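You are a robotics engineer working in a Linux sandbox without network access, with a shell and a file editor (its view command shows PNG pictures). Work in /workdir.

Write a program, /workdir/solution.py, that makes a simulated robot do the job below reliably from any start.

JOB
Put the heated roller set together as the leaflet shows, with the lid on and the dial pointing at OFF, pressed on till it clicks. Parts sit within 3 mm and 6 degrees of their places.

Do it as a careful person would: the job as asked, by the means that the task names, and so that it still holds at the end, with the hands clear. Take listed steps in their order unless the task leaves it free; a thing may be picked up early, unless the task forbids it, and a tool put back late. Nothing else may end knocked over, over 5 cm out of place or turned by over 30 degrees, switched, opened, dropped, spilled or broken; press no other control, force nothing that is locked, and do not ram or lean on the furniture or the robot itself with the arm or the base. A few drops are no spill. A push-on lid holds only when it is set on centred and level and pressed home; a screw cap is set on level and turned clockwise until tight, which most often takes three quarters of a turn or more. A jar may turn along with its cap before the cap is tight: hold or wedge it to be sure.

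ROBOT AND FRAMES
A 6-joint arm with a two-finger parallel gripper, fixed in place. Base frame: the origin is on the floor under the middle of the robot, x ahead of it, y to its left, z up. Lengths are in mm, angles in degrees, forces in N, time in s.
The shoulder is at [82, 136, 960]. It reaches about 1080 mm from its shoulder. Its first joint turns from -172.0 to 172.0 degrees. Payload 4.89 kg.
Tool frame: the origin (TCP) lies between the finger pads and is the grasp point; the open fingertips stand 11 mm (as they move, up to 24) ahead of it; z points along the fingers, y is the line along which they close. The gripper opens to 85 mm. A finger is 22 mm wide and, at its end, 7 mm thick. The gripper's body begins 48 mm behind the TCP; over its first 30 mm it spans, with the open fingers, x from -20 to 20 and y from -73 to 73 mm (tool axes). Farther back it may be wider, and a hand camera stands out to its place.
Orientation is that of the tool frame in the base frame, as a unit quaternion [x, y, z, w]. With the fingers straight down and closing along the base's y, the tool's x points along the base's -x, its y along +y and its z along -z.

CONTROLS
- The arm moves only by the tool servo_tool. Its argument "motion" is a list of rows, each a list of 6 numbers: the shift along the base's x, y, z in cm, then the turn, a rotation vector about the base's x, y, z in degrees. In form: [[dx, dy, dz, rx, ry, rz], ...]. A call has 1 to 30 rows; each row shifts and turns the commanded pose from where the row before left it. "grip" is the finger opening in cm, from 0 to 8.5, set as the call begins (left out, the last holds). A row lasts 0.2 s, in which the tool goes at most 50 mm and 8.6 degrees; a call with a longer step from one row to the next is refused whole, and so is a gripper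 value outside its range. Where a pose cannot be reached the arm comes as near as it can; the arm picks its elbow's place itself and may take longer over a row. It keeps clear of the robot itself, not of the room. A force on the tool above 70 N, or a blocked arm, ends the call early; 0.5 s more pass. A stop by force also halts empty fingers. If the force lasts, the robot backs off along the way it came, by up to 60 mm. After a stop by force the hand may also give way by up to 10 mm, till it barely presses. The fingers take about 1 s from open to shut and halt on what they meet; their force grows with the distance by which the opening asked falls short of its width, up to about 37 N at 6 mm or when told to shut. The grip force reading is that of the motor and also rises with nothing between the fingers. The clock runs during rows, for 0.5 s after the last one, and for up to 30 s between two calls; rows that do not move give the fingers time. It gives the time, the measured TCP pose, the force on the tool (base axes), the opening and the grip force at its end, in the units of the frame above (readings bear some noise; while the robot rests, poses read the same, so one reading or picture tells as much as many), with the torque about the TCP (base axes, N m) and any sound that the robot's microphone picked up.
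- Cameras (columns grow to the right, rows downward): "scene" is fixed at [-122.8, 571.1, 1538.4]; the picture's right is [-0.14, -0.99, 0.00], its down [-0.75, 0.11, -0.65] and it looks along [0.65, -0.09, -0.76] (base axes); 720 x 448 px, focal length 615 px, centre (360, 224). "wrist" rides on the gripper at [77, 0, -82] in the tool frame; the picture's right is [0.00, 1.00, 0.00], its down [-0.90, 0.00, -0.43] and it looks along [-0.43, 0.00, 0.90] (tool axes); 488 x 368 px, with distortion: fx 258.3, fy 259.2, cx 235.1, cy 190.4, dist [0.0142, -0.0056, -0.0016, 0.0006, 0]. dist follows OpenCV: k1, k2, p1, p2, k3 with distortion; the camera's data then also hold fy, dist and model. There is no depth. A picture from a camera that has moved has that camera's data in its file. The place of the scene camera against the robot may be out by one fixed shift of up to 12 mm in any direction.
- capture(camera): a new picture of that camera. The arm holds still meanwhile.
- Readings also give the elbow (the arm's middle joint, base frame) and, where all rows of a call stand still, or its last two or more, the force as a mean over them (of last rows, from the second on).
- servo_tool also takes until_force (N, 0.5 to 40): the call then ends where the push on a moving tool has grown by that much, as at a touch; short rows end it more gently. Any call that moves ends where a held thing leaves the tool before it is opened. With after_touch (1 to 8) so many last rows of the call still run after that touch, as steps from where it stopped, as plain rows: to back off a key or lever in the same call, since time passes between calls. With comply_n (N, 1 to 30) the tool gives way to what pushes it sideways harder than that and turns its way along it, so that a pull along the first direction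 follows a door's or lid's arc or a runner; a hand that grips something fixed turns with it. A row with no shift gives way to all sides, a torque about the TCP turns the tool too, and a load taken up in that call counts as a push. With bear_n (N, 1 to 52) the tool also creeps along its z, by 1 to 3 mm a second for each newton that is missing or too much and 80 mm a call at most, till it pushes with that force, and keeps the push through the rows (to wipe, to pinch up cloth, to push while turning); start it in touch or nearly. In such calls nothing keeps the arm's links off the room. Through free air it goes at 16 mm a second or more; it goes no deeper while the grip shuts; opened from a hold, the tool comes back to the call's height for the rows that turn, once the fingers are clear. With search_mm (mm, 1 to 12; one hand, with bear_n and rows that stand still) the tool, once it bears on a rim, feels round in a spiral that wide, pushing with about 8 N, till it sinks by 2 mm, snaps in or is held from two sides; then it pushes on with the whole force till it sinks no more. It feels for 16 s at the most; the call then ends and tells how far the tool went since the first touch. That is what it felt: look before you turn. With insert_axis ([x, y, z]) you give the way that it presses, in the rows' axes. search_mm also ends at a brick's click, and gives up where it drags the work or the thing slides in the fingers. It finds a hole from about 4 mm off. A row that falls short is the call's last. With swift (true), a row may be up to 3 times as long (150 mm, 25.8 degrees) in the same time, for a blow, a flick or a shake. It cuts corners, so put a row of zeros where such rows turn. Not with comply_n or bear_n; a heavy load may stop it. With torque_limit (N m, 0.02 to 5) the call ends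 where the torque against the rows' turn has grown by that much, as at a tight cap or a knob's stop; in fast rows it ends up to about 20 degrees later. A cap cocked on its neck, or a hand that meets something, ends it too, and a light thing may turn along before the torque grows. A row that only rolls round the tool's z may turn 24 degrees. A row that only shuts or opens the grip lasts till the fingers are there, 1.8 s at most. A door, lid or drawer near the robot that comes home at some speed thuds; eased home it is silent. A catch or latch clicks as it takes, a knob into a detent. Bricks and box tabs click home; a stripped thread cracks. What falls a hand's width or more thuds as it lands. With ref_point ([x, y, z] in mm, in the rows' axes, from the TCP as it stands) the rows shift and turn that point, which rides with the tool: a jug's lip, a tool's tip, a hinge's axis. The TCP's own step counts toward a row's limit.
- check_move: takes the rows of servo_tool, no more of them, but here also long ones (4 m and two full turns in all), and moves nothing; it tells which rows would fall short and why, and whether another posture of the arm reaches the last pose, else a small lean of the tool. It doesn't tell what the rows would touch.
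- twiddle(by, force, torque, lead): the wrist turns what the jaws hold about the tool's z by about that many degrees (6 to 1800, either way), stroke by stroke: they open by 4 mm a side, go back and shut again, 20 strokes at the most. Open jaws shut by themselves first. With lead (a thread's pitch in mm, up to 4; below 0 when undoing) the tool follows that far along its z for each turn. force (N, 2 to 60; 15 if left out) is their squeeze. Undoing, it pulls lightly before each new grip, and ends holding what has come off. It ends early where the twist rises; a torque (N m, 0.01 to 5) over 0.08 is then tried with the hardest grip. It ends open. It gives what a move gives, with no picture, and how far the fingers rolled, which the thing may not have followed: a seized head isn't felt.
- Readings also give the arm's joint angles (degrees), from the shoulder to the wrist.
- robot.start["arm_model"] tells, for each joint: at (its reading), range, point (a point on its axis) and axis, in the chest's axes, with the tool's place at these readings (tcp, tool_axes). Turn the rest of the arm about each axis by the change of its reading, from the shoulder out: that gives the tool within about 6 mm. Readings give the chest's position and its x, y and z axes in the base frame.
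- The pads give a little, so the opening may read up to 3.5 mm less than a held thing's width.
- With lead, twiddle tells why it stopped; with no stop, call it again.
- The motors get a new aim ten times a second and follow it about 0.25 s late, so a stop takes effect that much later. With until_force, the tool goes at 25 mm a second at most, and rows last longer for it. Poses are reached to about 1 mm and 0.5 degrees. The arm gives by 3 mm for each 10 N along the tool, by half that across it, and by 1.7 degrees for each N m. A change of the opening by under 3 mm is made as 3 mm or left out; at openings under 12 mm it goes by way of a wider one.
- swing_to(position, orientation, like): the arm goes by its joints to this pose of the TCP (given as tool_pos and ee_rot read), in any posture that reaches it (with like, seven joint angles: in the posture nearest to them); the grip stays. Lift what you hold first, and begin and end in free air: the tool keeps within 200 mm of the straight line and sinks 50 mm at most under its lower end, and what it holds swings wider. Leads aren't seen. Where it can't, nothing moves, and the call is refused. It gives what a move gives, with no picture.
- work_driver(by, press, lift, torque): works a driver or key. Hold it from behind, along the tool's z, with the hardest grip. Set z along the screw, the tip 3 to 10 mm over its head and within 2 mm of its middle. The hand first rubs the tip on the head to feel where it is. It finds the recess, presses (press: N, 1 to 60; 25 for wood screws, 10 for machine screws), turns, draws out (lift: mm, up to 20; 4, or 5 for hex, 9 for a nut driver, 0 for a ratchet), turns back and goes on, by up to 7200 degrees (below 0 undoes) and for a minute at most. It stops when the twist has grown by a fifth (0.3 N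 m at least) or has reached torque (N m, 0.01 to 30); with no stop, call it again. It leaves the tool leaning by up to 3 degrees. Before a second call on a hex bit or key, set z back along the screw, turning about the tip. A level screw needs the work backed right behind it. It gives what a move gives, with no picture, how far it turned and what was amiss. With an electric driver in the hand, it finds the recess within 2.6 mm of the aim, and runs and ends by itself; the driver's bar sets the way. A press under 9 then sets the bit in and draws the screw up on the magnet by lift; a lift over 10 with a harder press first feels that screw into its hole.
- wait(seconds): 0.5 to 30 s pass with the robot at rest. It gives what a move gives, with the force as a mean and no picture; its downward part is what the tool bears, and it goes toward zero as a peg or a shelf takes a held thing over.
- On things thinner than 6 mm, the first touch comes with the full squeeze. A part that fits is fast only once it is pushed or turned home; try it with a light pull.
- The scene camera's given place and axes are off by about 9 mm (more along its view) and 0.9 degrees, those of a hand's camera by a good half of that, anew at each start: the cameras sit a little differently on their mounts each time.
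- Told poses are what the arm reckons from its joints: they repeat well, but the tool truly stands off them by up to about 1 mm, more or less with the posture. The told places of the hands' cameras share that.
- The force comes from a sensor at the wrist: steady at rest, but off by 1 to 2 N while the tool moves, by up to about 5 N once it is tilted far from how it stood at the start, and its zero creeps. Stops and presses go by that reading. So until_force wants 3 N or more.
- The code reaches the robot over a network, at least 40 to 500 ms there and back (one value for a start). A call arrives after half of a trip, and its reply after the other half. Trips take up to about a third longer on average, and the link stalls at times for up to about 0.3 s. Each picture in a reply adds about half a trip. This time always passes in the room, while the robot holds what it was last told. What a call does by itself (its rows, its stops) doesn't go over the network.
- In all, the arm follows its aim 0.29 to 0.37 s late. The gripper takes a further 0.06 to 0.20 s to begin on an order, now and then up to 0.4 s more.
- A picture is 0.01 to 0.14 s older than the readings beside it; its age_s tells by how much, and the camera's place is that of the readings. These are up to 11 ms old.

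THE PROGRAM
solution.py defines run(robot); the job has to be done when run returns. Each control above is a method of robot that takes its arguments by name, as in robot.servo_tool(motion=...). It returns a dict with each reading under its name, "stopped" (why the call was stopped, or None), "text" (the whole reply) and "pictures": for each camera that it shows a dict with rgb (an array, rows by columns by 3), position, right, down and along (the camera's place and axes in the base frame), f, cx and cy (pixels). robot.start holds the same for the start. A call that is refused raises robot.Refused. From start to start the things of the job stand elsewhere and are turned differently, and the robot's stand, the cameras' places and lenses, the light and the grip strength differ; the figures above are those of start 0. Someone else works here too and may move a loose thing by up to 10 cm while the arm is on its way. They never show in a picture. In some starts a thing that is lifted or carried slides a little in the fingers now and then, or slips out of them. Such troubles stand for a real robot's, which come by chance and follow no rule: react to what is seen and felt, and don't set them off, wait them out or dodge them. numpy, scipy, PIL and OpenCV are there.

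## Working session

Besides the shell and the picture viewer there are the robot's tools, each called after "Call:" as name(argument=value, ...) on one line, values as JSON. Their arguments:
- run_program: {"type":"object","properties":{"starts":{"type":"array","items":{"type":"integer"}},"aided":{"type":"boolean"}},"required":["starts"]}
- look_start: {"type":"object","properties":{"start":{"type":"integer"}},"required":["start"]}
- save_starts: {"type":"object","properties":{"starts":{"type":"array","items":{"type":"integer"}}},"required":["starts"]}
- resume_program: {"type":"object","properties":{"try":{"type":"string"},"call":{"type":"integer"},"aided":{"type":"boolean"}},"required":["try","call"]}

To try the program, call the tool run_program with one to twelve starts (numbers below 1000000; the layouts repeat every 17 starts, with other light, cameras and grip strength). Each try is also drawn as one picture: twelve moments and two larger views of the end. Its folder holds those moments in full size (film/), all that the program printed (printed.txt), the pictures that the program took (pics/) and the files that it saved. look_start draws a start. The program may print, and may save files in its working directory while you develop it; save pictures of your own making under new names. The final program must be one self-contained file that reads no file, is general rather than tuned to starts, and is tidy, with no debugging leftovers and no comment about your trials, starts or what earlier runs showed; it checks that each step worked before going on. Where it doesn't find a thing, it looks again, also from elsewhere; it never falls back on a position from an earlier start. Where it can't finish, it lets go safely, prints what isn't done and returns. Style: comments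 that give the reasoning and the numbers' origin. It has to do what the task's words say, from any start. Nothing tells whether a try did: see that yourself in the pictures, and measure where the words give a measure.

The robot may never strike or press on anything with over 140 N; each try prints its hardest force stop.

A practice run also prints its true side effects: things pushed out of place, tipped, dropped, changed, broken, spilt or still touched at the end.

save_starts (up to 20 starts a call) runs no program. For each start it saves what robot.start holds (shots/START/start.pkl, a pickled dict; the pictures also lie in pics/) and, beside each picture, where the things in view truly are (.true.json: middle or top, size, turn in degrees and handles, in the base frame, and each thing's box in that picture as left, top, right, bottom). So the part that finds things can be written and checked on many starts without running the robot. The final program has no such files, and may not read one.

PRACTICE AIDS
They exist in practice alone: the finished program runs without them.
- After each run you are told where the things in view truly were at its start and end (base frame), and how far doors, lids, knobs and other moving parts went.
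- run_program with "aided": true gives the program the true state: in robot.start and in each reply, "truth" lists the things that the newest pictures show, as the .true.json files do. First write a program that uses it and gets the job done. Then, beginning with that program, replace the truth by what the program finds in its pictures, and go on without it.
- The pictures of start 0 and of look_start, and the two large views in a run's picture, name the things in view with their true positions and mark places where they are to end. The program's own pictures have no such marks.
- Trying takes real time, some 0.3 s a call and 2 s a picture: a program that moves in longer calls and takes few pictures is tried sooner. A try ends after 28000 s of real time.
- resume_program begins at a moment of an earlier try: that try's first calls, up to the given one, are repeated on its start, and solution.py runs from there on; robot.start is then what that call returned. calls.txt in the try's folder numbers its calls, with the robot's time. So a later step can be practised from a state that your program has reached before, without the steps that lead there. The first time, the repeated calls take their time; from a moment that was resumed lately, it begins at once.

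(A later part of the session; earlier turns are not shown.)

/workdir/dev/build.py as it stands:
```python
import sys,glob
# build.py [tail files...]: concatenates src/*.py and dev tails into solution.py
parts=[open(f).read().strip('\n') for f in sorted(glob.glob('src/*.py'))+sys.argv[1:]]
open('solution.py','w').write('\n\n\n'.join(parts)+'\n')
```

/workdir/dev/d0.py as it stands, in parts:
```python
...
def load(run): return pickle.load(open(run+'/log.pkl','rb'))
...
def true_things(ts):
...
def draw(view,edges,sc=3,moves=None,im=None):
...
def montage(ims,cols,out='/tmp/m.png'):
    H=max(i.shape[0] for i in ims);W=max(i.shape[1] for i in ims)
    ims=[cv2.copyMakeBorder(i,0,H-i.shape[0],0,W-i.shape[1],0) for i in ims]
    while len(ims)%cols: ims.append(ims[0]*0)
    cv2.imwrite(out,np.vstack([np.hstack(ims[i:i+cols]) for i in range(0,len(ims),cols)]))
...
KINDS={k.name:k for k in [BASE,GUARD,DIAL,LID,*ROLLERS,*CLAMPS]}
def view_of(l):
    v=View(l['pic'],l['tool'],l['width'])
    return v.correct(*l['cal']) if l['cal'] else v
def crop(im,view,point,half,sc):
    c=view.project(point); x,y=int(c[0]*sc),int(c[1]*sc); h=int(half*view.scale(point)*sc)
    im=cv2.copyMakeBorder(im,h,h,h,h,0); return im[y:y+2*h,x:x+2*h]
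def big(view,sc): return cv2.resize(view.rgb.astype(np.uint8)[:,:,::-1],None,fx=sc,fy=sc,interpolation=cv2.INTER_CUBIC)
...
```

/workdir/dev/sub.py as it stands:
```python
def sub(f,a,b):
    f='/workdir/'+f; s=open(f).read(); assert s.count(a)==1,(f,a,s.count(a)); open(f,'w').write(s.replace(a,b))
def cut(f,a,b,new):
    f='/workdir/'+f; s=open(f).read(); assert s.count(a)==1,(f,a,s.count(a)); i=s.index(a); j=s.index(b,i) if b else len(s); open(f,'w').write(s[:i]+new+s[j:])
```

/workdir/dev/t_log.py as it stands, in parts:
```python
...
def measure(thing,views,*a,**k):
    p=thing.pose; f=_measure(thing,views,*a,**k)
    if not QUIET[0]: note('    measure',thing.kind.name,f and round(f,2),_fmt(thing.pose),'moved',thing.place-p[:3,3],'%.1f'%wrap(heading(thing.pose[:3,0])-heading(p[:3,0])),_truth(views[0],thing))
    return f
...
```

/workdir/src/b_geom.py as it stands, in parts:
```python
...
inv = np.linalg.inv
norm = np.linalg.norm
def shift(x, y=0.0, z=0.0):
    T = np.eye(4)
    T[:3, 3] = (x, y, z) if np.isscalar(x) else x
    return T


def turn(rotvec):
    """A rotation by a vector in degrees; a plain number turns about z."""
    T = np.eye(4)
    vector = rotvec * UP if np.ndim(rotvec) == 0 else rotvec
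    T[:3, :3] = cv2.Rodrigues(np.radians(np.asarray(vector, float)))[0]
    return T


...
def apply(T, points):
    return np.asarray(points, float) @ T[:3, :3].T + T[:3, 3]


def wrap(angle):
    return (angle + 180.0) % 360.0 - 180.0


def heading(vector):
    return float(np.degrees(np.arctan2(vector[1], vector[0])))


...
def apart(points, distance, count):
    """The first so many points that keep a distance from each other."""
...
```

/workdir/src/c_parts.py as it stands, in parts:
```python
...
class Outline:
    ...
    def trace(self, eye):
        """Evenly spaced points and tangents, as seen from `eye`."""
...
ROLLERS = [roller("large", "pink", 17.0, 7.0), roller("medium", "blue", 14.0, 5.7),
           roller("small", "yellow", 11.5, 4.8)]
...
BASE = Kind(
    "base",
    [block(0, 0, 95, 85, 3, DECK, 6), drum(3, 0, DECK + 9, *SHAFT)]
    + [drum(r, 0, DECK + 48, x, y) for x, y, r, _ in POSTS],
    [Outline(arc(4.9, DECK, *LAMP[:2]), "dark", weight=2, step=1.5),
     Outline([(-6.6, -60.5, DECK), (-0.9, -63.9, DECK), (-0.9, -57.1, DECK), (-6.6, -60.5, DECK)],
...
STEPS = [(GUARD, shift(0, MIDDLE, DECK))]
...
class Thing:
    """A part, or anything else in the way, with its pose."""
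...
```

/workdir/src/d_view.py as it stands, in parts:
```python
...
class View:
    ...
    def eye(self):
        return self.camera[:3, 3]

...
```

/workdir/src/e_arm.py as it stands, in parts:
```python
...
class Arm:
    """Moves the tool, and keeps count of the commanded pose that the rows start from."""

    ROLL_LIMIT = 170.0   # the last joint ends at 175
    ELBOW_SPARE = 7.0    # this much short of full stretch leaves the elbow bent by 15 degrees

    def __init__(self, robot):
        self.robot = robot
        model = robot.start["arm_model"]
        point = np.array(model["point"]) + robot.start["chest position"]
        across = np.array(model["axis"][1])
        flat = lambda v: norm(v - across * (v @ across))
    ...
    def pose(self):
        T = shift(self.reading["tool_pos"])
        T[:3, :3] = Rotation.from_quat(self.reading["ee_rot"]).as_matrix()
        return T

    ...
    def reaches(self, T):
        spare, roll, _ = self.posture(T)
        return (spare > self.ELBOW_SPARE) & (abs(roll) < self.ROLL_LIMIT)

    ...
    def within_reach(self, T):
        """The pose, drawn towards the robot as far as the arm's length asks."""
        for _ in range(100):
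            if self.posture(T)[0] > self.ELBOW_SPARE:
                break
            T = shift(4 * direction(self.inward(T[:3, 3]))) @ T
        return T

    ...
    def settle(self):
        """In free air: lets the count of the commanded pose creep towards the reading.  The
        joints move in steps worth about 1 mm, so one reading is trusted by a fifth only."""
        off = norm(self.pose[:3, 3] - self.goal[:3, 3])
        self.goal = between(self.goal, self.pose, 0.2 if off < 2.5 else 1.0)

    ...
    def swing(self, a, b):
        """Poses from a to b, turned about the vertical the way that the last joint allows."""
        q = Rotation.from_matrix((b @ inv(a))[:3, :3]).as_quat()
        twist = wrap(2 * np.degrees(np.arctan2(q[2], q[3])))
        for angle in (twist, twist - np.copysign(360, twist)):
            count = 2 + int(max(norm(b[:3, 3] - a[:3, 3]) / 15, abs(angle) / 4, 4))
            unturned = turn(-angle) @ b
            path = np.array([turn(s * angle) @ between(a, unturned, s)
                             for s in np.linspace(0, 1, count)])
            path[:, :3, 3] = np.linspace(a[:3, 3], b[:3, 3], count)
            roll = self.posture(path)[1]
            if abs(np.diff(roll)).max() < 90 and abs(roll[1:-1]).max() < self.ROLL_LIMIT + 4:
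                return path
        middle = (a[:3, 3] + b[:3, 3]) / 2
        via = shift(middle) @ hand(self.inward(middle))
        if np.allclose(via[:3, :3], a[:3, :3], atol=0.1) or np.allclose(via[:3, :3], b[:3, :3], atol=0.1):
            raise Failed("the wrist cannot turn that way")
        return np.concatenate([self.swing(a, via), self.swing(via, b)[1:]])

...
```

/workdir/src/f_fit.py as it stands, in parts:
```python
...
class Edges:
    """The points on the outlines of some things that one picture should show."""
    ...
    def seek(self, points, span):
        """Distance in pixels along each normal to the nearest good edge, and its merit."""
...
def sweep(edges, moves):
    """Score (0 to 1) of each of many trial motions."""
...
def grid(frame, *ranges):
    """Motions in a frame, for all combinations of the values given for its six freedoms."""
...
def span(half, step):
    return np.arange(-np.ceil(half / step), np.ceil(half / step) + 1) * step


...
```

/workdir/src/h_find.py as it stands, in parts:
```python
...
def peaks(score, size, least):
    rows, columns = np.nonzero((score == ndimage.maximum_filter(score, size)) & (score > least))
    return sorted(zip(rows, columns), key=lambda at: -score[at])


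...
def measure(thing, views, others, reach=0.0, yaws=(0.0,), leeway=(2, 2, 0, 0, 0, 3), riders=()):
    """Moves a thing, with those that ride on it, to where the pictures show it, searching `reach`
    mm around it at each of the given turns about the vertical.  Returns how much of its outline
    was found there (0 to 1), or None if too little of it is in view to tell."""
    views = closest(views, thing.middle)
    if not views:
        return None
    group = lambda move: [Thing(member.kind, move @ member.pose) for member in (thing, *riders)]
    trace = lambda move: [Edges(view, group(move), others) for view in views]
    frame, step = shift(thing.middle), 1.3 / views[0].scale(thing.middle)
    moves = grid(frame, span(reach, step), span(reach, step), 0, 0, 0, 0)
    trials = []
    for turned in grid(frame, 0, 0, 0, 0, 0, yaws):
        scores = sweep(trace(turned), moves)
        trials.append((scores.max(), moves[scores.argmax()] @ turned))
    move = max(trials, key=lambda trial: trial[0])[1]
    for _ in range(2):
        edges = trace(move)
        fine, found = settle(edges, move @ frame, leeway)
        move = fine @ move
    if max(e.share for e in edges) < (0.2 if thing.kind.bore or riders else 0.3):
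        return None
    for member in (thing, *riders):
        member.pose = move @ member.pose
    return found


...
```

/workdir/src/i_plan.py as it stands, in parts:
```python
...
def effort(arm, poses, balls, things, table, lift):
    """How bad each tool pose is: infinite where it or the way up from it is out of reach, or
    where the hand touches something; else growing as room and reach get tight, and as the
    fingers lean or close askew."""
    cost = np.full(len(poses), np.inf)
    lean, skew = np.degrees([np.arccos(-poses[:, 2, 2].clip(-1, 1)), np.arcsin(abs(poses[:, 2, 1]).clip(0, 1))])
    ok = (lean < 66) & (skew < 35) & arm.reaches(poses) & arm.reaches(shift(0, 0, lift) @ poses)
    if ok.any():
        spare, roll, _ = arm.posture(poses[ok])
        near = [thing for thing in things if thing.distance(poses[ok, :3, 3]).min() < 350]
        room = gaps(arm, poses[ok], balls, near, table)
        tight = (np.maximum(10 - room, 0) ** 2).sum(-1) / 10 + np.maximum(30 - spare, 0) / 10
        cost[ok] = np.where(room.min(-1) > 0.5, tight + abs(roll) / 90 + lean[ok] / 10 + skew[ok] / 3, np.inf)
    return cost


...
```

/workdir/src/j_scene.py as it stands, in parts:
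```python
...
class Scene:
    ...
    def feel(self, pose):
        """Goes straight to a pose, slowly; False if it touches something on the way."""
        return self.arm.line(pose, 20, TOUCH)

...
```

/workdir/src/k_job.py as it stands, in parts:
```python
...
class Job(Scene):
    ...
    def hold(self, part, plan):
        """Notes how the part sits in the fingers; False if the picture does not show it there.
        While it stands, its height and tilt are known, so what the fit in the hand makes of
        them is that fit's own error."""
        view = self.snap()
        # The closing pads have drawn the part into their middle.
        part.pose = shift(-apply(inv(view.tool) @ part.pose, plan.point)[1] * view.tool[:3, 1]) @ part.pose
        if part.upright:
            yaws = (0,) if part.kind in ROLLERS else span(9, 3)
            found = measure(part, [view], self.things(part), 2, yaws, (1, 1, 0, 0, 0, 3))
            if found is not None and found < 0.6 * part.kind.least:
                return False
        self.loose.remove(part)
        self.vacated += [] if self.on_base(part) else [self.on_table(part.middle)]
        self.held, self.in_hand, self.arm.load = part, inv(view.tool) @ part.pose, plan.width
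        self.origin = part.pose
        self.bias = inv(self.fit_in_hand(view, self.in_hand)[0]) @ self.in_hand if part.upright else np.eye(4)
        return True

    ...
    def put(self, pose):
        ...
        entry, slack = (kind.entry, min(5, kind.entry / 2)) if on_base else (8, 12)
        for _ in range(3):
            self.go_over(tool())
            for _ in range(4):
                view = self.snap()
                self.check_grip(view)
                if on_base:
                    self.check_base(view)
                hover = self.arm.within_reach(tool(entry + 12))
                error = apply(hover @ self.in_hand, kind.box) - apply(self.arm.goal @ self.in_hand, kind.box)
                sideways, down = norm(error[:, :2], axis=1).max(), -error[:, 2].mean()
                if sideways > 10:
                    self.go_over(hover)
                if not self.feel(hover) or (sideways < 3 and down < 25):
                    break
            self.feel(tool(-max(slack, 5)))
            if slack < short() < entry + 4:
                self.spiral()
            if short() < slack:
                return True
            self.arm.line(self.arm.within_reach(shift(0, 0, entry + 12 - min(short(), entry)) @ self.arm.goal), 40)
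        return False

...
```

```bash
cd /workdir; awk '/^STEP 5 /,/^STEP 7 /' runs/016_start6/notes.txt | grep -v "measure .* roller" | cut -c1-200; awk '/^STEP 0 /,/^STEP 1 /' runs/016_start10/notes.txt | cut -c1-170 | head -30
```

```text
STEP 5 large clamp #131 t278
    plan cost 12 w 40/60 spin -62 lean 10>10 roll -49 spare 315  cpu 0.2
  pic 28 #135 t289 take<f<move lag [1.1 0.3 0.1]
    examine large clamp 0.86 (514.9 353.3 739.9 y-41.9 t0.0) moved [-0.5  0.2  0. ] -1.0 err [-0.2  0.4 -0.1] yaw 1.1 truetilt 0
    measure dial 0.94 (614.1 220.7 739.9 y-76.7 t0.0) moved [-0.4  0.2 -0. ] 2.8 err [-0.9  0.7  0.4] yaw -0.7 truetilt 0
    plan cost 12 w 40/60 spin -62 lean 10>10 roll -48 spare 315  cpu 0.2
  pic 29 #142 t304 hold<take<f lag [ 1.2 -0.1  0.8]
    measure large clamp 0.67 (516.3 353.1 739.9 y-42.7 t0.0) moved [0.1 0.  0. ] -0.8 err [ 0.2  0.1 -0.1] yaw 0.3 truetilt 0
    inhand 0.78 foot [ 0.8  0.3 -1. ] rot [ 0.  -0.7 -0.4] H [-5.3 -0.1 41.1] w 39.1
  take -> True
  pic 30 #146 t315 put<f<move lag [1.2 0.7 0.5]
    inhand 0.76 foot [ 1.2  0.5 -1.4] rot [ 0.3 -0.8 -1. ] H [-5.3 -0.1 41.1] w 39.1
    inhand 0.76 foot [ 1.2  0.5 -1.4] rot [ 0.3 -0.8 -1. ] H [-5.3 -0.1 41.1] w 39.1
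    grip same err [-0.1 -0.8 -0.3] yaw 0.4 truetilt 0
    measure base 0.87 (510.8 680.1 740.3 y147.3 t0.0) moved [0.7 0.1 0.2] -0.1 err [-0.2 -0.9  0.3] yaw 0.3 truetilt 0
    #148 t320 [531.9, 611.0, 879.1] F [-0.3, -0.5, 0.0] w 39.1 {'until_force': 6.0} ['stopped in row 7: TOUCH']
    #150 t332 [530.2, 607.8, 829.4] F [0.0, -0.6, 0.8] w 39.1 {'bear_n': 8, 'search_mm': 4, 'insert_axis': [0, 0, -1]} ['the tool went since the first touch: [-2.2, -2.4, 0.1]', 'stopped in row 2: it 
  spiral -> 
  put -> True
  pic 31 #157 t343 look_at<look_from_front<seated lag [ 0.1  0.2 -0.1]
    measure base 0.69 (510.6 679.1 740.3 y146.9 t0.0) moved [-0.2 -1.  -0. ] -0.4 err [-0.4 -0.9  0.3] yaw -0.1 truetilt 0
    measure large clamp 0.69 (530.7 610.7 788.3 y148.7 t0.0) moved [1.  1.7 0. ] 1.6 err [0.2 0.3 0.3] yaw 1.7 truetilt 0
  misfit -> 0.3
  seated -> True
STEP 6 large clamp #157 t343
    plan cost 12 w 40/60 spin -118 lean 10>10 roll -36 spare 84  cpu 0.2
  pic 32 #162 t355 take<f<move lag [ 0.3  0.5 -0.2]
    examine large clamp 0.78 (216.9 784.7 739.9 y66.3 t0.0) moved [0.1 0.1 0. ] 21.4 err [-1.6 -1.2 -0.1] yaw 20.3 truetilt 0
    plan cost 12 w 40/60 spin -118 lean 10>10 roll -56 spare 95  cpu 0.2
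  pic 33 #169 t371 hold<take<f lag [0.1 0.4 1.1]
    measure large clamp 0.71 (217.0 784.8 739.9 y53.9 t0.0) moved [-0.   0.2  0. ] -12.3 err [-1.3  0.5 -0.1] yaw 7.9 truetilt 0
    inhand 0.71 foot [ 0.8  0.1 -1. ] rot [ 0.  -0.6 -0.4] H [-5.1 -0.1 41.9] w 40.0
  take -> True
  pic 34 #173 t380 put<f<move lag [-0.1  0.   0.7]
    inhand 0.68 foot [ 0.7  0.1 -0.9] rot [ 1.2 -0.7 -7.1] H [-5.1 -0.1 41.9] w 40.0
    inhand 0.75 foot [ 0.9  0.1 -1.1] rot [-1.6 -0.7  8.3] H [-5.1 -0.1 41.9] w 40.0
    grip SLID foot [ 0.1 -0.1 -0.1] rot [-1.7 -0.1  8.7] err [-1.3 -0.  -0.3] yaw -0.3 truetilt 0
    measure base 0.79 (510.6 679.3 740.6 y146.6 t0.0) moved [-0.   0.1  0.3] -0.3 err [-0.4 -0.7  0.6] yaw -0.4 truetilt 0
    #174 t383 [437.9, 669.8, 896.9] F [-0.4, -0.6, 0.1] w 40.0 {'until_force': 6.0} ['out of reach, approached as far as the arm can: row 2 (row 2: joint 6 at its end (1 is at the shoulder); short by 
  pic 35 #175 t383 put<f<move lag [-0.7  1.6  2.3]
    inhand 0.79 foot [ 0.8  0.1 -1. ] rot [ 0.1 -0.6 -0.5] H [-5.  -0.2 41.8] w 40.0
    inhand 0.79 foot [ 0.8  0.1 -1. ] rot [ 0.1 -0.6 -0.5] H [-5.  -0.2 41.8] w 40.0
    grip same err [-0.4 -0.7 -0.2] yaw -0.9 truetilt 0
    measure base 0.8 (510.7 679.5 740.6 y146.7 t0.0) moved [ 0.2  0.3 -0. ] 0.0 err [-0.3 -0.5  0.6] yaw -0.3 truetilt 0
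    #177 t388 [437.9, 669.5, 879.4] F [0.2, -1.0, 0.1] w 40.0 {'until_force': 6.0} ['stopped in row 7: TOUCH']
    #179 t401 [435.6, 666.1, 829.3] F [0.3, -0.2, 0.4] w 40.0 {'bear_n': 8, 'search_mm': 4, 'insert_axis': [0, 0, -1]} ['the tool went since the first touch: [-2.3, -3.8, -0.5]', 'stopped in row 2: it
  spiral -> 
  put -> True
  pic 36 #186 t412 look_at<look_from_front<seated lag [ 0.3  0.4 -0. ]
    measure base None (510.7 679.5 740.6 y146.7 t0.0) moved [0. 0. 0.] 0.0 err [-0.3  0.5  0.6] yaw -0.3 truetilt 0
    measure large clamp 0.8 (438.1 668.1 788.6 y141.3 t0.0) moved [ 0.  -0.1  0. ] -1.7 err [-0.6 -0.1  0.6] yaw -0.7 truetilt 0
  misfit -> 1.06
  pic 37 #189 t423 look_at<look_from_front<seated lag [-1.3 -0.7 -0.1]
    measure base 0.67 (509.4 678.9 740.7 y147.2 t0.0) moved [-1.4 -0.6  0.2] 0.5 err [-1.6 -0.1  0.7] yaw 0.2 truetilt 0
    measure large clamp 0.8 (438.0 668.5 788.7 y143.0 t0.0) moved [1.1 1.7 0. ] 1.1 err [-0.7  0.3  0.7] yaw 1.0 truetilt 0
  misfit -> 0.7
  seated -> False
    plan cost 19 w 40/60 spin -118 lean 10>10 roll -153 spare 189  cpu 0.1
  pic 38 #194 t438 take<f<move lag [-0.9 -0.1  0.4]
    measure large clamp 0.78 (438.4 668.1 788.7 y143.0 t0.0) moved [ 0.4 -0.5  0. ] -0.0 err [-0.3 -0.2  0.7] yaw 1.0 truetilt 0
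    measure small clamp None (409.2 541.9 739.9 y103.9 t0.0) moved [0. 0. 0.] 0.0 err [-0.8  0.4 -0.1] yaw -0.1 truetilt 0
    measure small clamp 0.81 (282.6 665.3 739.9 y149.8 t0.0) moved [-0.3 -0.3 -0. ] 1.5 err [-1.4 -1.5 -0.1] yaw 2.8 truetilt 0
    plan cost 20 w 40/60 spin -118 lean 10>10 roll -153 spare 189  cpu 0.1
  pic 39 #201 t450 hold<take<f lag [-0.2  0.2  0.8]
    measure large clamp 0.8 (438.4 668.2 788.7 y140.9 t0.0) moved [0.  0.2 0. ] -2.1 err [-0.3  0.1  0.7] yaw -1.1 truetilt 0
    inhand 0.58 foot [ 0.6 -0.1 -0.7] rot [-0.   0.5  0.2] H [-4.6 -0.2 41.7] w 39.6
  take -> True
  pic 40 #205 t456 put<f<move lag [-0.6 -0.3  0.7]
    inhand 0.58 foot [ 1.3 -0.6 -2.3] rot [-0.4 -0.3  2.1] H [-4.6 -0.2 41.7] w 39.6
    inhand 0.58 foot [ 1.4 -0.6 -2.4] rot [-0.3 -0.4  2.1] H [-4.6 -0.2 41.7] w 39.6
    grip SLID foot [ 0.7 -0.5 -1.6] rot [-0.3 -0.9  1.9] err [-0.1  1.3  2.5] yaw -2.8 truetilt 0
    measure base 0.69 (510.1 678.7 740.6 y146.8 t0.0) moved [ 0.7 -0.2 -0.2] -0.4 err [-0.9 -0.3  0.6] yaw -0.2 truetilt 0
    #207 t464 [436.8, 667.1, 830.4] F [0.3, -0.9, 0.6] w 39.6 {'until_force': 6.0} ['stopped in row 19: TOUCH']
  put -> True
  pic 41 #214 t475 look_at<look_from_front<seated lag [-0.3 -0.  -0.4]
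    measure base None (510.1 678.7 740.6 y146.8 t0.0) moved [0. 0. 0.] 0.0 err [-0.9 -0.3  0.6] yaw -0.2 truetilt 0
    measure large clamp 0.86 (438.4 668.0 788.6 y149.6 t0.0) moved [-0.9 -1.3  0. ] 2.9 err [-0.  -0.4  0.6] yaw -0.4 truetilt 0
  misfit -> 0.61
  seated -> True
STEP 7 small roller #214 t475
STEP 0 guard #19 t58
    plan cost 5 w 6/26 spin -90 lean 0>0 roll 6 spare 72  cpu 0.0
  pic 8 #23 t64 take<f<move lag [ 0.5  0.2 -0.1]
    examine guard 0.94 (470.5 777.5 740.1 y-42.2 t0.0) moved [-0.6  0.1 -0. ] -0.1 err [ 0.5 -1.5  0.1] yaw -0.2 truetilt 0
    measure small clamp 0.96 (456.9 665.0 740.1 y-54.5 t0.0) moved [-1.  -0.1  0. ] 2.9 err [ 0.5 -0.8  0.1] yaw -1.5 truetilt 0
    plan cost 5 w 6/26 spin -90 lean 0>0 roll 6 spare 73  cpu 0.0
  take -> False
    plan cost 5 w 6/26 spin -90 lean 0>0 roll 6 spare 73  cpu 0.0
  pic 9 #34 t86 take<f<move lag [ 0.3 -0.   1.3]
    examine guard 0.08 (476.5 772.3 740.1 y-37.5 t0.0) moved [ 6.  -5.3  0. ] 4.6 err [-42.5   3.3   0.1] yaw 3.5 truetilt 0
    measure small clamp 0.92 (456.9 664.9 740.1 y-54.3 t0.0) moved [-1.  -0.1  0. ] 3.1 err [ 0.6 -0.9  0.1] yaw -1.3 truetilt 0
    find guard [(0.95, '(519.5 767.4 740.1 y-40.9 t0.0)')]
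  take -> False
    plan cost 5 w 6/26 spin -90 lean 0>0 roll 1 spare 58  cpu 0.0
  pic 10 #38 t91 take<f<move lag [0.3 0.2 1.2]
    examine guard 0.99 (519.5 767.5 740.1 y-40.9 t0.0) moved [-0.1  0.1 -0. ] -0.0 err [ 0.5 -1.5  0.1] yaw 0.1 truetilt 0
    measure medium clamp 0.86 (613.0 647.8 740.1 y-59.7 t0.0) moved [-0.8  0.3  0. ] 0.3 err [ 1.  -1.   0.1] yaw 1.3 truetilt 0
    measure small clamp 0.75 (456.8 665.3 740.1 y-54.9 t0.0) moved [-1.1  0.2  0. ] 2.6 err [ 0.5 -0.6  0.1] yaw -1.9 truetilt 0
    plan cost 5 w 6/26 spin -90 lean 0>0 roll 1 spare 58  cpu 0.0
  pic 11 #44 t104 hold<take<f lag [ 0.2 -0.2  1.8]
    measure guard 0.84 (520.0 767.4 740.1 y-40.7 t0.0) moved [ 0.3  0.2 -0. ] 0.1 err [ 1.  -0.6  0.1] yaw 0.3 truetilt 0
    inhand 0.95 foot [-0.3  0.1  0.7] rot [-0.  -0.1  0. ] H [-27.4  -0.1  34.9] w 6.0
  take -> True
  pic 12 #48 t112 put<f<move lag [ 0.6 -0.5  1.6]
    inhand 0.85 foot [-0.7  0.   1. ] rot [-0.1  0.2  0.1] H [-27.4  -0.1  34.9] w 6.0
    inhand 0.85 foot [-0.7  0.   1. ] rot [-0.1  0.2  0.1] H [-27.4  -0.1  34.9] w 6.0
    grip same err [-0.2 -1.3  0.4] yaw 0.3 truetilt 0
    measure base 1.0 (534.4 532.3 739.7 y-40.8 t0.0) moved [-0.1  0.2 -0.1] -0.0 err [ 0.4 -0.7 -0.3] yaw 0.2 truetilt 0
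    #50 t118 [530.0, 527.1, 813.0] F [0.2, 0.1, 0.7] w 6.0 {'until_force': 6.0} ['stopped in row 18: TOUCH']
  put -> True
```

```bash
cd /workdir; cat > /tmp/a.py <<'E'
exec(open('/workdir/dev/d0.py').read())
L=load('runs/016_start6')['log']
ims=[]
for i in (32,33):
    l=L[i]; v=view_of(l); k=KINDS['large clamp']
    tt=min((t for t in true_things(l['truth']) if t.kind is k),key=lambda t:norm(t.place-(217,785,740)))
    ims.append(cv2.resize(crop(big(v,4),v,tt.middle,40,4),(380,380)))
    for dy in (0,8,20):
        t=Thing(k,tt.pose@turn(dy)); f=measure(t,[v],[],2,leeway=(2,2,0,0,0,0)); print(i,dy,f)
        ims.append(cv2.resize(crop(draw(v,[Edges(v,[t])],4),v,tt.middle,40,4),(380,380)))
    t=Thing(k,tt.pose); measure(t,[v],[],2,leeway=(2,2,0,0,0,0))
    print([(dy,round(float(sweep([Edges(v,[Thing(k,t.pose@turn(dy))])],np.eye(4)[None])[0]),3)) for dy in range(-24,25,3)])
montage(ims,4)
E
python /tmp/a.py; cat dev/t_yaw.py
```

```text
32 0 0.8482993362710196
32 8 0.8018240030379352
32 20 0.7835800534407584
[(-24, 0.729), (-21, 0.743), (-18, 0.743), (-15, 0.762), (-12, 0.759), (-9, 0.772), (-6, 0.782), (-3, 0.797), (0, 0.797), (3, 0.787), (6, 0.766), (9, 0.79), (12, 0.782), (15, 0.778), (18, 0.78), (21, 0.801), (24, 0.797)]
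33 0 0.7821450124177276
33 8 0.7151737518968161
33 20 0.6432473428100067
[(-24, 0.646), (-21, 0.661), (-18, 0.666), (-15, 0.684), (-12, 0.704), (-9, 0.735), (-6, 0.781), (-3, 0.81), (0, 0.82), (3, 0.8), (6, 0.778), (9, 0.783), (12, 0.776), (15, 0.755), (18, 0.74), (21, 0.725), (24, 0.706)]
exec(open('/workdir/dev/d0.py').read())
rng=np.random.default_rng(0); R={}
for run in sys.argv[1:]:
    for i,l in enumerate(load(run)['log']):
        st=l['name'].split()[-1]
        if not l['truth'] or not l['cal'] or st not in('take','hold','seated'): continue
        kind=STEPS[l['step']][0]
        if not(kind.bore or kind is DIAL): continue
        v=view_of(l); th=true_things(l['truth'])
        g=min([t for t in th if t.kind is kind],key=lambda t:norm((t.place-v.tool[:3,3])[:2])); o=[t for t in th if t is not g]
        if norm((g.place-v.tool[:3,3])[:2])>60: continue
        y=heading(g.pose[:3,0]); az=abs(wrap(heading(apply(inv(g.pose),v.eye))+90))
        g.pose=g.pose@shift(*rng.normal(0,.5,2),0)@turn(rng.normal(0,3))
        if st=='take': f=examine(g,[v],o,5)
        elif st=='hold': f=measure(g,[v],o,1,span(30 if kind.bore else 6,3),(1,1,0,0,0,3))
        else: f=measure(g,[v],o,2,span(12,4))
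        e=wrap(heading(g.pose[:3,0])-y)
        key=('clamp' if kind.bore else 'dial',st,'post' if g.place[2]>760 else 'table','front' if az<70 or not kind.bore else 'back')
        R.setdefault(key,[]).append((e,f or 0))
for k,r in sorted(R.items()):
    r=np.array(r); print(k,len(r),'mean %.1f rms %.1f'%(r[:,0].mean(),np.sqrt((r[:,0]**2).mean())),'worst',r[np.argsort(-abs(r[:,0]))[:4],0],'found',np.percentile(r[:,1],(0,50)))
```

View /tmp/m.png

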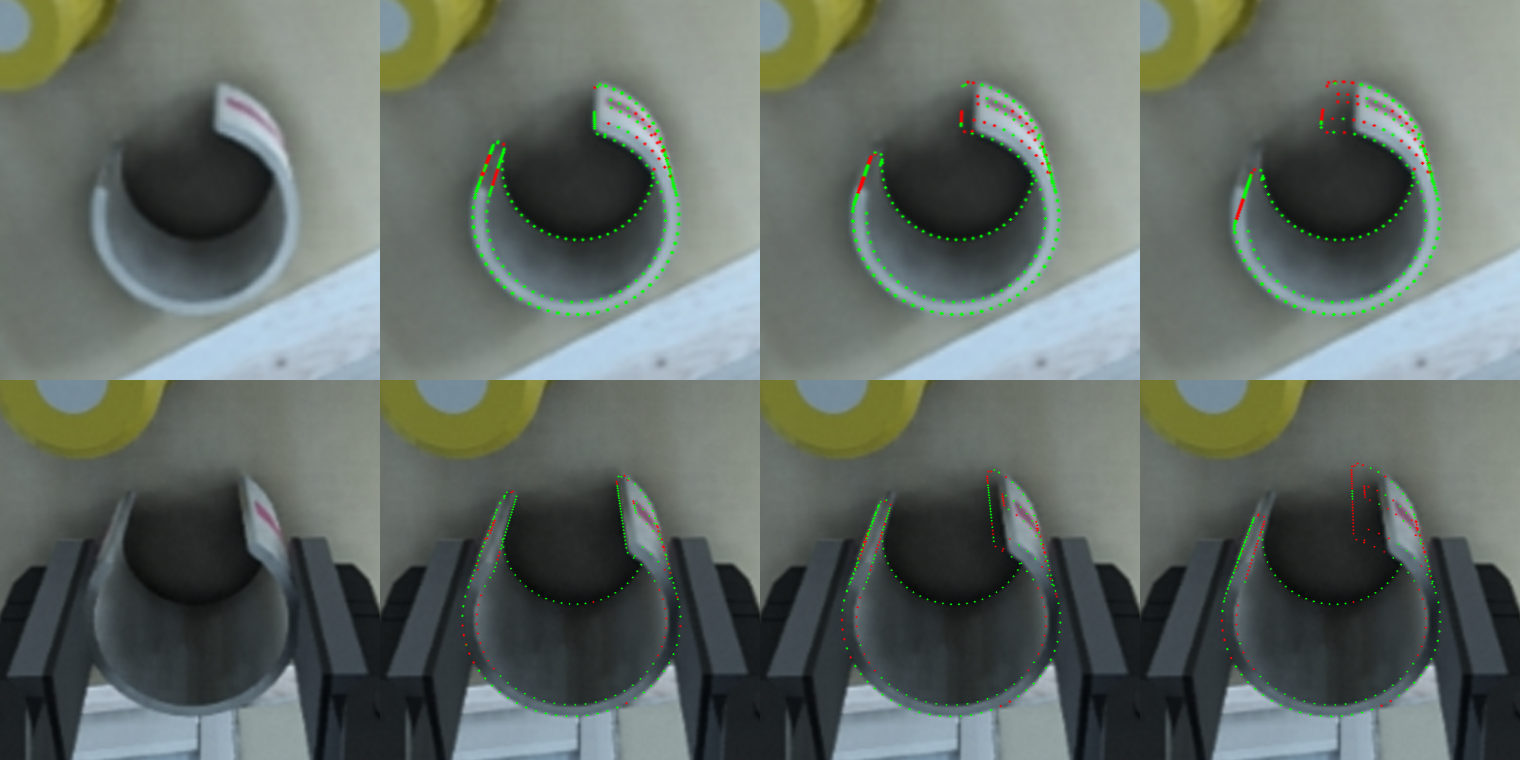

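```bash
cd /workdir; python dev/t_yaw.py runs/016_start* runs/015_start{1,7,8,9,12} > /tmp/y0.txt & 
sleep 3; cd /workdir; python - <<'E'
exec(open('/workdir/dev/sub.py').read())
cut('src/h_find.py','    trials = []\n    for turned in grid','    for member in (thing, *riders):\n        member.pose','''    turns, results = grid(frame, 0, 0, 0, 0, 0, yaws), []
    scores = np.array([sweep(trace(turned), moves) for turned in turns])
    # A clamp's turn has several nearly equal peaks, which only the fine fit tells apart.
    for row, _ in peaks(scores.max(1, keepdims=True), 3, -1)[:3]:
        move = moves[scores[row].argmax()] @ turns[row]
        for _ in range(2):
            edges = trace(move)
            fine, found = settle(edges, move @ frame, leeway)
            move = fine @ move
        results.append((found, max(e.share for e in edges), move))
    found, share, move = max(results, key=lambda result: result[0])
    if share < (0.2 if thing.kind.bore or riders else 0.3):
        return None
''')
sub('src/k_job.py','''            yaws = (0,) if part.kind in ROLLERS else span(9, 3)''','''            yaws = (0,) if part.kind in ROLLERS else span(24 if part.kind.bore else 9, 3)''')
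sub('src/k_job.py','''            self.feel(tool(-max(slack, 5)))
            if slack < short() < entry + 4:
''','''            # What merely grazed an edge goes on at the second push.
            if not self.feel(tool(-max(slack, 5))) and short() > slack:
                self.feel(tool(-max(slack, 5)))
            if slack < short() < entry + 4:
''')
sub('src/k_job.py','''                hover = self.arm.within_reach(tool(entry + 12))
''','''                if not self.arm.reaches(tool()):   # it has slid too far round
                    return False
                hover = self.arm.within_reach(tool(entry + 12))
''')
sub('src/e_arm.py','ROLL_LIMIT = 170.0 ','ROLL_LIMIT = 173.0 ')
sub('src/e_arm.py','self.ROLL_LIMIT + 4','self.ROLL_LIMIT + 1')
sub('src/i_plan.py','''        tight = (np.maximum(10 - room, 0) ** 2).sum(-1) / 10 + np.maximum(30 - spare, 0) / 10
''','''        tight = (np.maximum(10 - room, 0) ** 2).sum(-1) / 10
        tight += np.maximum(30 - spare, 0) / 10 + np.maximum(abs(roll) - 150, 0) ** 2 / 15
''')
sub('dev/t_yaw.py','span(30 if kind.bore else 6,3)','span(24 if kind.bore else 9,3)')
E
python dev/t_yaw.py runs/016_start* runs/015_start{1,7,8,9,12}; wait; cat /tmp/y0.txt
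```

```text
('clamp', 'hold', 'post', 'front') 1 mean 0.8 rms 0.8 worst [0.77] found [0.85 0.85]
('clamp', 'hold', 'table', 'back') 4 mean -0.8 rms 1.6 worst [-2.95 -1.11  0.61  0.22] found [0.78 0.79]
('clamp', 'hold', 'table', 'front') 42 mean -0.5 rms 2.2 worst [-12.34  -6.25   1.63   1.19] found [0.63 0.73]
('clamp', 'take', 'post', 'front') 1 mean -1.2 rms 1.2 worst [-1.16] found [0.83 0.83]
('clamp', 'take', 'table', 'back') 4 mean -0.2 rms 0.5 worst [-0.76  0.36 -0.35  0.05] found [0.75 0.89]
('clamp', 'take', 'table', 'front') 42 mean 0.7 rms 4.0 worst [ 16.56 -12.84  11.2    6.13] found [0.75 0.87]
('dial', 'hold', 'table', 'front') 9 mean -0.4 rms 1.1 worst [-1.55 -1.45 -1.24 -1.22] found [0.74 0.85]
('dial', 'seated', 'post', 'front') 9 mean 0.3 rms 1.1 worst [-2.18  1.41  0.98 -0.97] found [0.86 0.95]
('dial', 'take', 'table', 'front') 9 mean -1.6 rms 2.3 worst [-4.93 -3.64 -2.52 -1.27] found [0.9  0.93]
('clamp', 'hold', 'post', 'front') 1 mean 0.8 rms 0.8 worst [0.77] found [0.85 0.85]
('clamp', 'hold', 'table', 'back') 4 mean -0.8 rms 1.6 worst [-2.95 -1.11  0.61  0.22] found [0.78 0.79]
('clamp', 'hold', 'table', 'front') 42 mean -0.1 rms 0.6 worst [ 1.63  1.19  1.   -0.96] found [0.62 0.73]
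('clamp', 'take', 'post', 'front') 1 mean -1.2 rms 1.2 worst [-1.16] found [0.83 0.83]
('clamp', 'take', 'table', 'back') 4 mean -0.2 rms 0.5 worst [-0.76  0.36 -0.35  0.05] found [0.75 0.89]
('clamp', 'take', 'table', 'front') 42 mean 0.5 rms 4.0 worst [ 20.21 -12.84   5.05  -3.47] found [0.75 0.86]
('dial', 'hold', 'table', 'front') 9 mean -0.4 rms 1.1 worst [-1.55 -1.45 -1.24 -1.22] found [0.74 0.85]
('dial', 'seated', 'post', 'front') 9 mean -0.1 rms 1.3 worst [-2.23 -2.18  1.41 -0.97] found [0.86 0.95]
('dial', 'take', 'table', 'front') 9 mean -1.0 rms 1.4 worst [-3.64 -1.27 -1.2  -0.75] found [0.89 0.93]
```

```bash
cd /workdir; cat > dev/t_yaw2.py <<'E'
exec(open('/workdir/dev/d0.py').read())
rng=np.random.default_rng(0); C=[]
for run in sorted(glob.glob('runs/016_start*')+glob.glob('runs/015_start*')+glob.glob('runs/013_start[0245]')):
    for i,l in enumerate(load(run)['log']):
        st=l['name'].split()[-1]
        if not l['truth'] or not l['cal'] or st not in('take','hold','look_at','seated'): continue
        if l['step']>12: continue
        kind=STEPS[l['step']][0]
        if not kind.bore: continue
        v=view_of(l); th=true_things(l['truth'])
        c=[t for t in th if t.kind is kind]
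        if not c: continue
        if st in('look_at','seated'):
            b=[t for t in th if t.kind is BASE]
            if not b: continue
            ref=(b[0].pose@STEPS[l['step']][1])[:3,3]
        else: ref=v.tool[:3,3]
        g=min(c,key=lambda t:norm((t.place-ref)[:2])); o=[t for t in th if t is not g]
        if norm((g.place-ref)[:2])>(3 if st in('look_at','seated') else 60): continue
        y=heading(g.pose[:3,0])
        if measure(g,[v],o,2,leeway=(2,2,0,0,0,0)) is None: continue
        rows=[]
        for dy in np.arange(-30,31,3)+rng.uniform(-1.5,1.5):
            t=Thing(kind,g.pose@turn(dy)); e=Edges(v,[t],o); s0=sweep([e],np.eye(4)[None])[0]
            for _ in range(2):
                e=Edges(v,[t],o); m,f=settle([e],shift(t.middle),(2,2,0,0,0,3)); t.pose=m@t.pose
            e=Edges(v,[t],o); off,mer=e.seek(e.points,1.5)
            rows.append(dict(dy=dy,s0=s0,err=wrap(heading(t.pose[:3,0])-y),f=f,s1=sweep([e],np.eye(4)[None])[0],n=e.weights.sum(),off=off,mer=mer,col=e.shades!='',w=e.weights,pose=t.pose))
        C.append((run,i,st if st!='look_at' else 'seated',rows))
pickle.dump(C,open('/tmp/C.pkl','wb'))
E
time python dev/t_yaw2.py; cat > /tmp/b.py <<'E'
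import pickle,numpy as np
C=pickle.load(open('/tmp/C.pkl','rb'))
def q(r,s): return np.exp(-(r['off']/s)**2)*r['mer']
S={'s0':lambda r:r['s0'],'f':lambda r:r['f'],'s1':lambda r:r['s1'],'f+s1':lambda r:r['f']+r['s1'],
'q1':lambda r:q(r,1).mean(),'q.7':lambda r:q(r,.7).mean(),
'sumq1-.3':lambda r:(q(r,1)-.3).sum(),'sumq1-.4':lambda r:(q(r,1)-.4).sum(),'sumq1-.5':lambda r:(q(r,1)-.5).sum(),'sumq.7-.3':lambda r:(q(r,.7)-.3).sum(),
'sums1-.5':lambda r:(r['s1']-.5)*r['n'],'sumf-.5':lambda r:(r['f']-.5)*r['n']}
for k,f in S.items():
    s=k.ljust(10)
    for st in('take','hold','seated'):
        e=np.array([max(rows,key=f)['err'] for _,_,t,rows in C if t==st])
        s+='  %s n%d rms %.1f >3:%d >5:%d'%(st,len(e),np.sqrt((e**2).mean()),(abs(e)>3).sum(),(abs(e)>5).sum())
    print(s)
E
python /tmp/b.py
```

```text
s0          take n78 rms 4.8 >3:7 >5:4  hold n77 rms 2.5 >3:2 >5:1  seated n77 rms 4.8 >3:7 >5:3
f           take n78 rms 6.4 >3:17 >5:15  hold n77 rms 5.0 >3:9 >5:6  seated n77 rms 8.4 >3:27 >5:21
s1          take n78 rms 5.2 >3:10 >5:5  hold n77 rms 2.5 >3:4 >5:1  seated n77 rms 5.3 >3:5 >5:3
f+s1        take n78 rms 5.6 >3:11 >5:8  hold n77 rms 2.2 >3:3 >5:1  seated n77 rms 6.6 >3:19 >5:13
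q1          take n78 rms 4.9 >3:10 >5:7  hold n77 rms 2.5 >3:3 >5:1  seated n77 rms 7.0 >3:23 >5:15
q.7         take n78 rms 5.5 >3:11 >5:9  hold n77 rms 4.2 >3:5 >5:3  seated n77 rms 11.5 >3:37 >5:27
sumq1-.3    take n78 rms 4.3 >3:7 >5:5  hold n77 rms 1.0 >3:3 >5:0  seated n77 rms 11.2 >3:32 >5:26
sumq1-.4    take n78 rms 4.3 >3:9 >5:6  hold n77 rms 2.5 >3:3 >5:1  seated n77 rms 9.1 >3:26 >5:19
sumq1-.5    take n78 rms 4.7 >3:9 >5:6  hold n77 rms 2.5 >3:3 >5:1  seated n77 rms 8.3 >3:24 >5:16
sumq.7-.3   take n78 rms 5.8 >3:11 >5:8  hold n77 rms 2.5 >3:3 >5:1  seated n77 rms 13.5 >3:38 >5:31
sums1-.5    take n78 rms 4.9 >3:12 >5:8  hold n77 rms 2.2 >3:3 >5:1  seated n77 rms 5.4 >3:6 >5:6
sumf-.5     take n78 rms 5.4 >3:13 >5:11  hold n77 rms 4.1 >3:8 >5:5  seated n77 rms 9.9 >3:27 >5:22
real	4m23.657s
user	4m22.521s
sys	0m0.335s
```

```bash
cd /workdir; python - <<'E'
exec(open('/workdir/dev/sub.py').read())
cut('src/h_find.py','    turns, results = grid','    for member in (thing, *riders):\n        member.pose','''    turns = grid(frame, 0, 0, 0, 0, 0, yaws)
    scores = np.array([sweep(trace(turned), moves) for turned in turns])
    row, column = np.unravel_index(scores.argmax(), scores.shape)
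    move = moves[column] @ turns[row]
    for _ in range(2):
        edges = trace(move)
        fine, found = settle(edges, move @ frame, leeway)
        move = fine @ move
    if max(e.share for e in edges) < (0.2 if thing.kind.bore or riders else 0.3):
        return None
''')
E
cat > /tmp/b.py <<'E'
exec(open('/workdir/dev/d0.py').read())
C=pickle.load(open('/tmp/C.pkl','rb')); ims=[]; LL={}
for run,i,st,rows in C:
    r=max(rows,key=lambda r:r['s0'])
    if abs(r['err'])>3.5:
        l=load(run)['log'][i]; v=view_of(l); k=STEPS[l['step']][0]; t=Thing(k,r['pose'])
        best=min(rows,key=lambda r:abs(r['dy']))
        print(run,i,st,k.name,'err %.1f'%r['err'],'az %.0f'%wrap(heading(apply(inv(t.pose),v.eye))+90),'%.3f %.3f'%(r['s0'],best['s0']))
        im=cv2.resize(crop(big(v,4),v,t.middle,36,4),(300,300)); cv2.putText(im,'%s %d %.0f'%(st,i,r['err']),(3,14),0,.5,(0,0,255),1); ims.append(im)
montage(ims,5)
E
python /tmp/b.py
```

```text
runs/013_start0 35 seated large clamp err 15.1 az -166 0.876 0.871
runs/013_start0 59 seated small clamp err -28.7 az -125 0.889 0.867
runs/013_start0 60 take small clamp err -23.5 az -126 0.889 0.878
runs/013_start0 64 take small clamp err -8.5 az -73 0.820 0.807
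runs/013_start0 65 hold small clamp err 4.5 az 23 0.852 0.830
runs/013_start2 52 hold small clamp err 20.8 az 99 0.761 0.734
runs/013_start4 37 take medium clamp err 20.5 az -165 0.910 0.908
runs/013_start4 68 seated small clamp err -23.2 az -128 0.863 0.828
runs/015_start12 41 seated large clamp err -4.5 az 4 0.845 0.842
runs/016_start10 30 take large clamp err 3.7 az 21 0.808 0.799
runs/016_start6 32 take large clamp err 24.8 az -57 0.800 0.797
```

View /tmp/m.png

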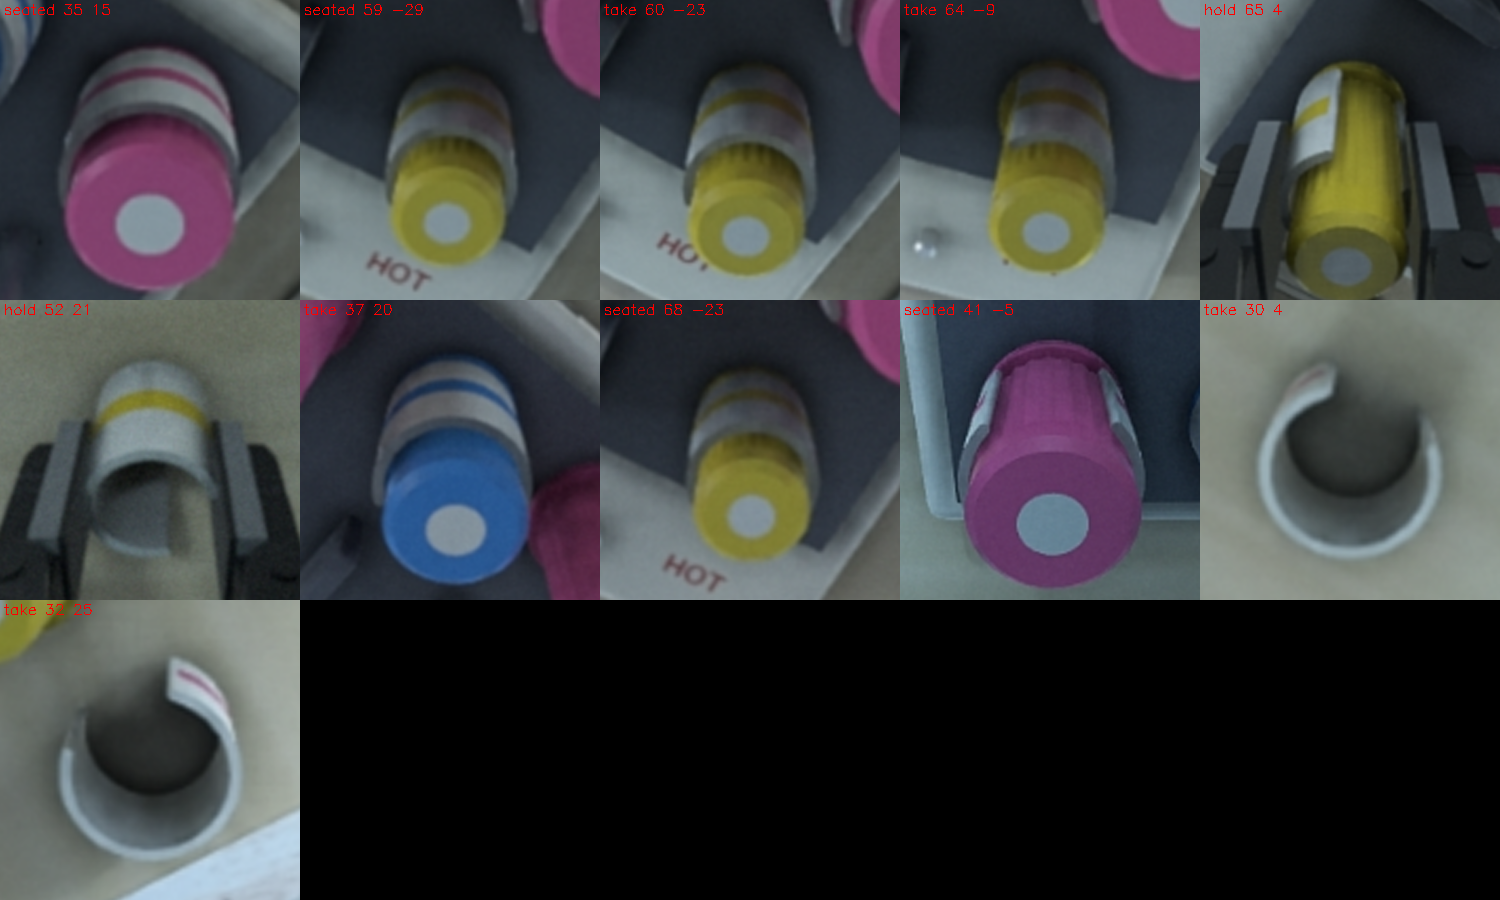

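```bash
cd /workdir; python - <<'E'
exec(open('/workdir/dev/sub.py').read())
sub('src/h_find.py','''    row, column = np.unravel_index''','''    # Seen from behind or from straight above, a clamp scores alike within 0.01 over 20 degrees.
    scores -= 0.0006 * np.minimum(abs(wrap(np.array(yaws))), 25)[:, None]
    row, column = np.unravel_index''')
E
cat > dev/chk.py <<'E'
# end state from the last truths of an aided run
exec(open('/workdir/dev/d0.py').read())
for run in sys.argv[1:]:
    s=open(run+'/notes.txt').read()
    print(run,open(run+'/printed.txt').read().strip().replace('\n',' | ')[:230])
E
python dev/t_yaw.py runs/016_start*; python dev/build.py dev/t_log.py
```

```text
('clamp', 'hold', 'post', 'front') 1 mean 3.2 rms 3.2 worst [3.21] found [0.63 0.63]
('clamp', 'hold', 'table', 'back') 2 mean -1.2 rms 2.1 worst [-2.95  0.61] found [0.79 0.81]
('clamp', 'hold', 'table', 'front') 18 mean -0.1 rms 0.5 worst [ 1.   -0.96 -0.83 -0.7 ] found [0.66 0.72]
('clamp', 'take', 'post', 'front') 1 mean -1.2 rms 1.2 worst [-1.16] found [0.83 0.83]
('clamp', 'take', 'table', 'back') 2 mean -0.2 rms 0.6 worst [-0.76  0.36] found [0.75 0.82]
('clamp', 'take', 'table', 'front') 18 mean 0.1 rms 1.8 worst [ 5.84 -3.47  2.15 -1.59] found [0.75 0.87]
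('dial', 'hold', 'table', 'front') 4 mean -0.2 rms 1.1 worst [-1.24 -1.22  1.06  0.66] found [0.76 0.88]
('dial', 'seated', 'post', 'front') 4 mean 0.4 rms 1.0 worst [ 1.41  0.98 -0.97  0.31] found [0.86 0.93]
('dial', 'take', 'table', 'front') 4 mean -0.4 rms 0.4 worst [-0.66 -0.46 -0.36 -0.14] found [0.89 0.91]
```

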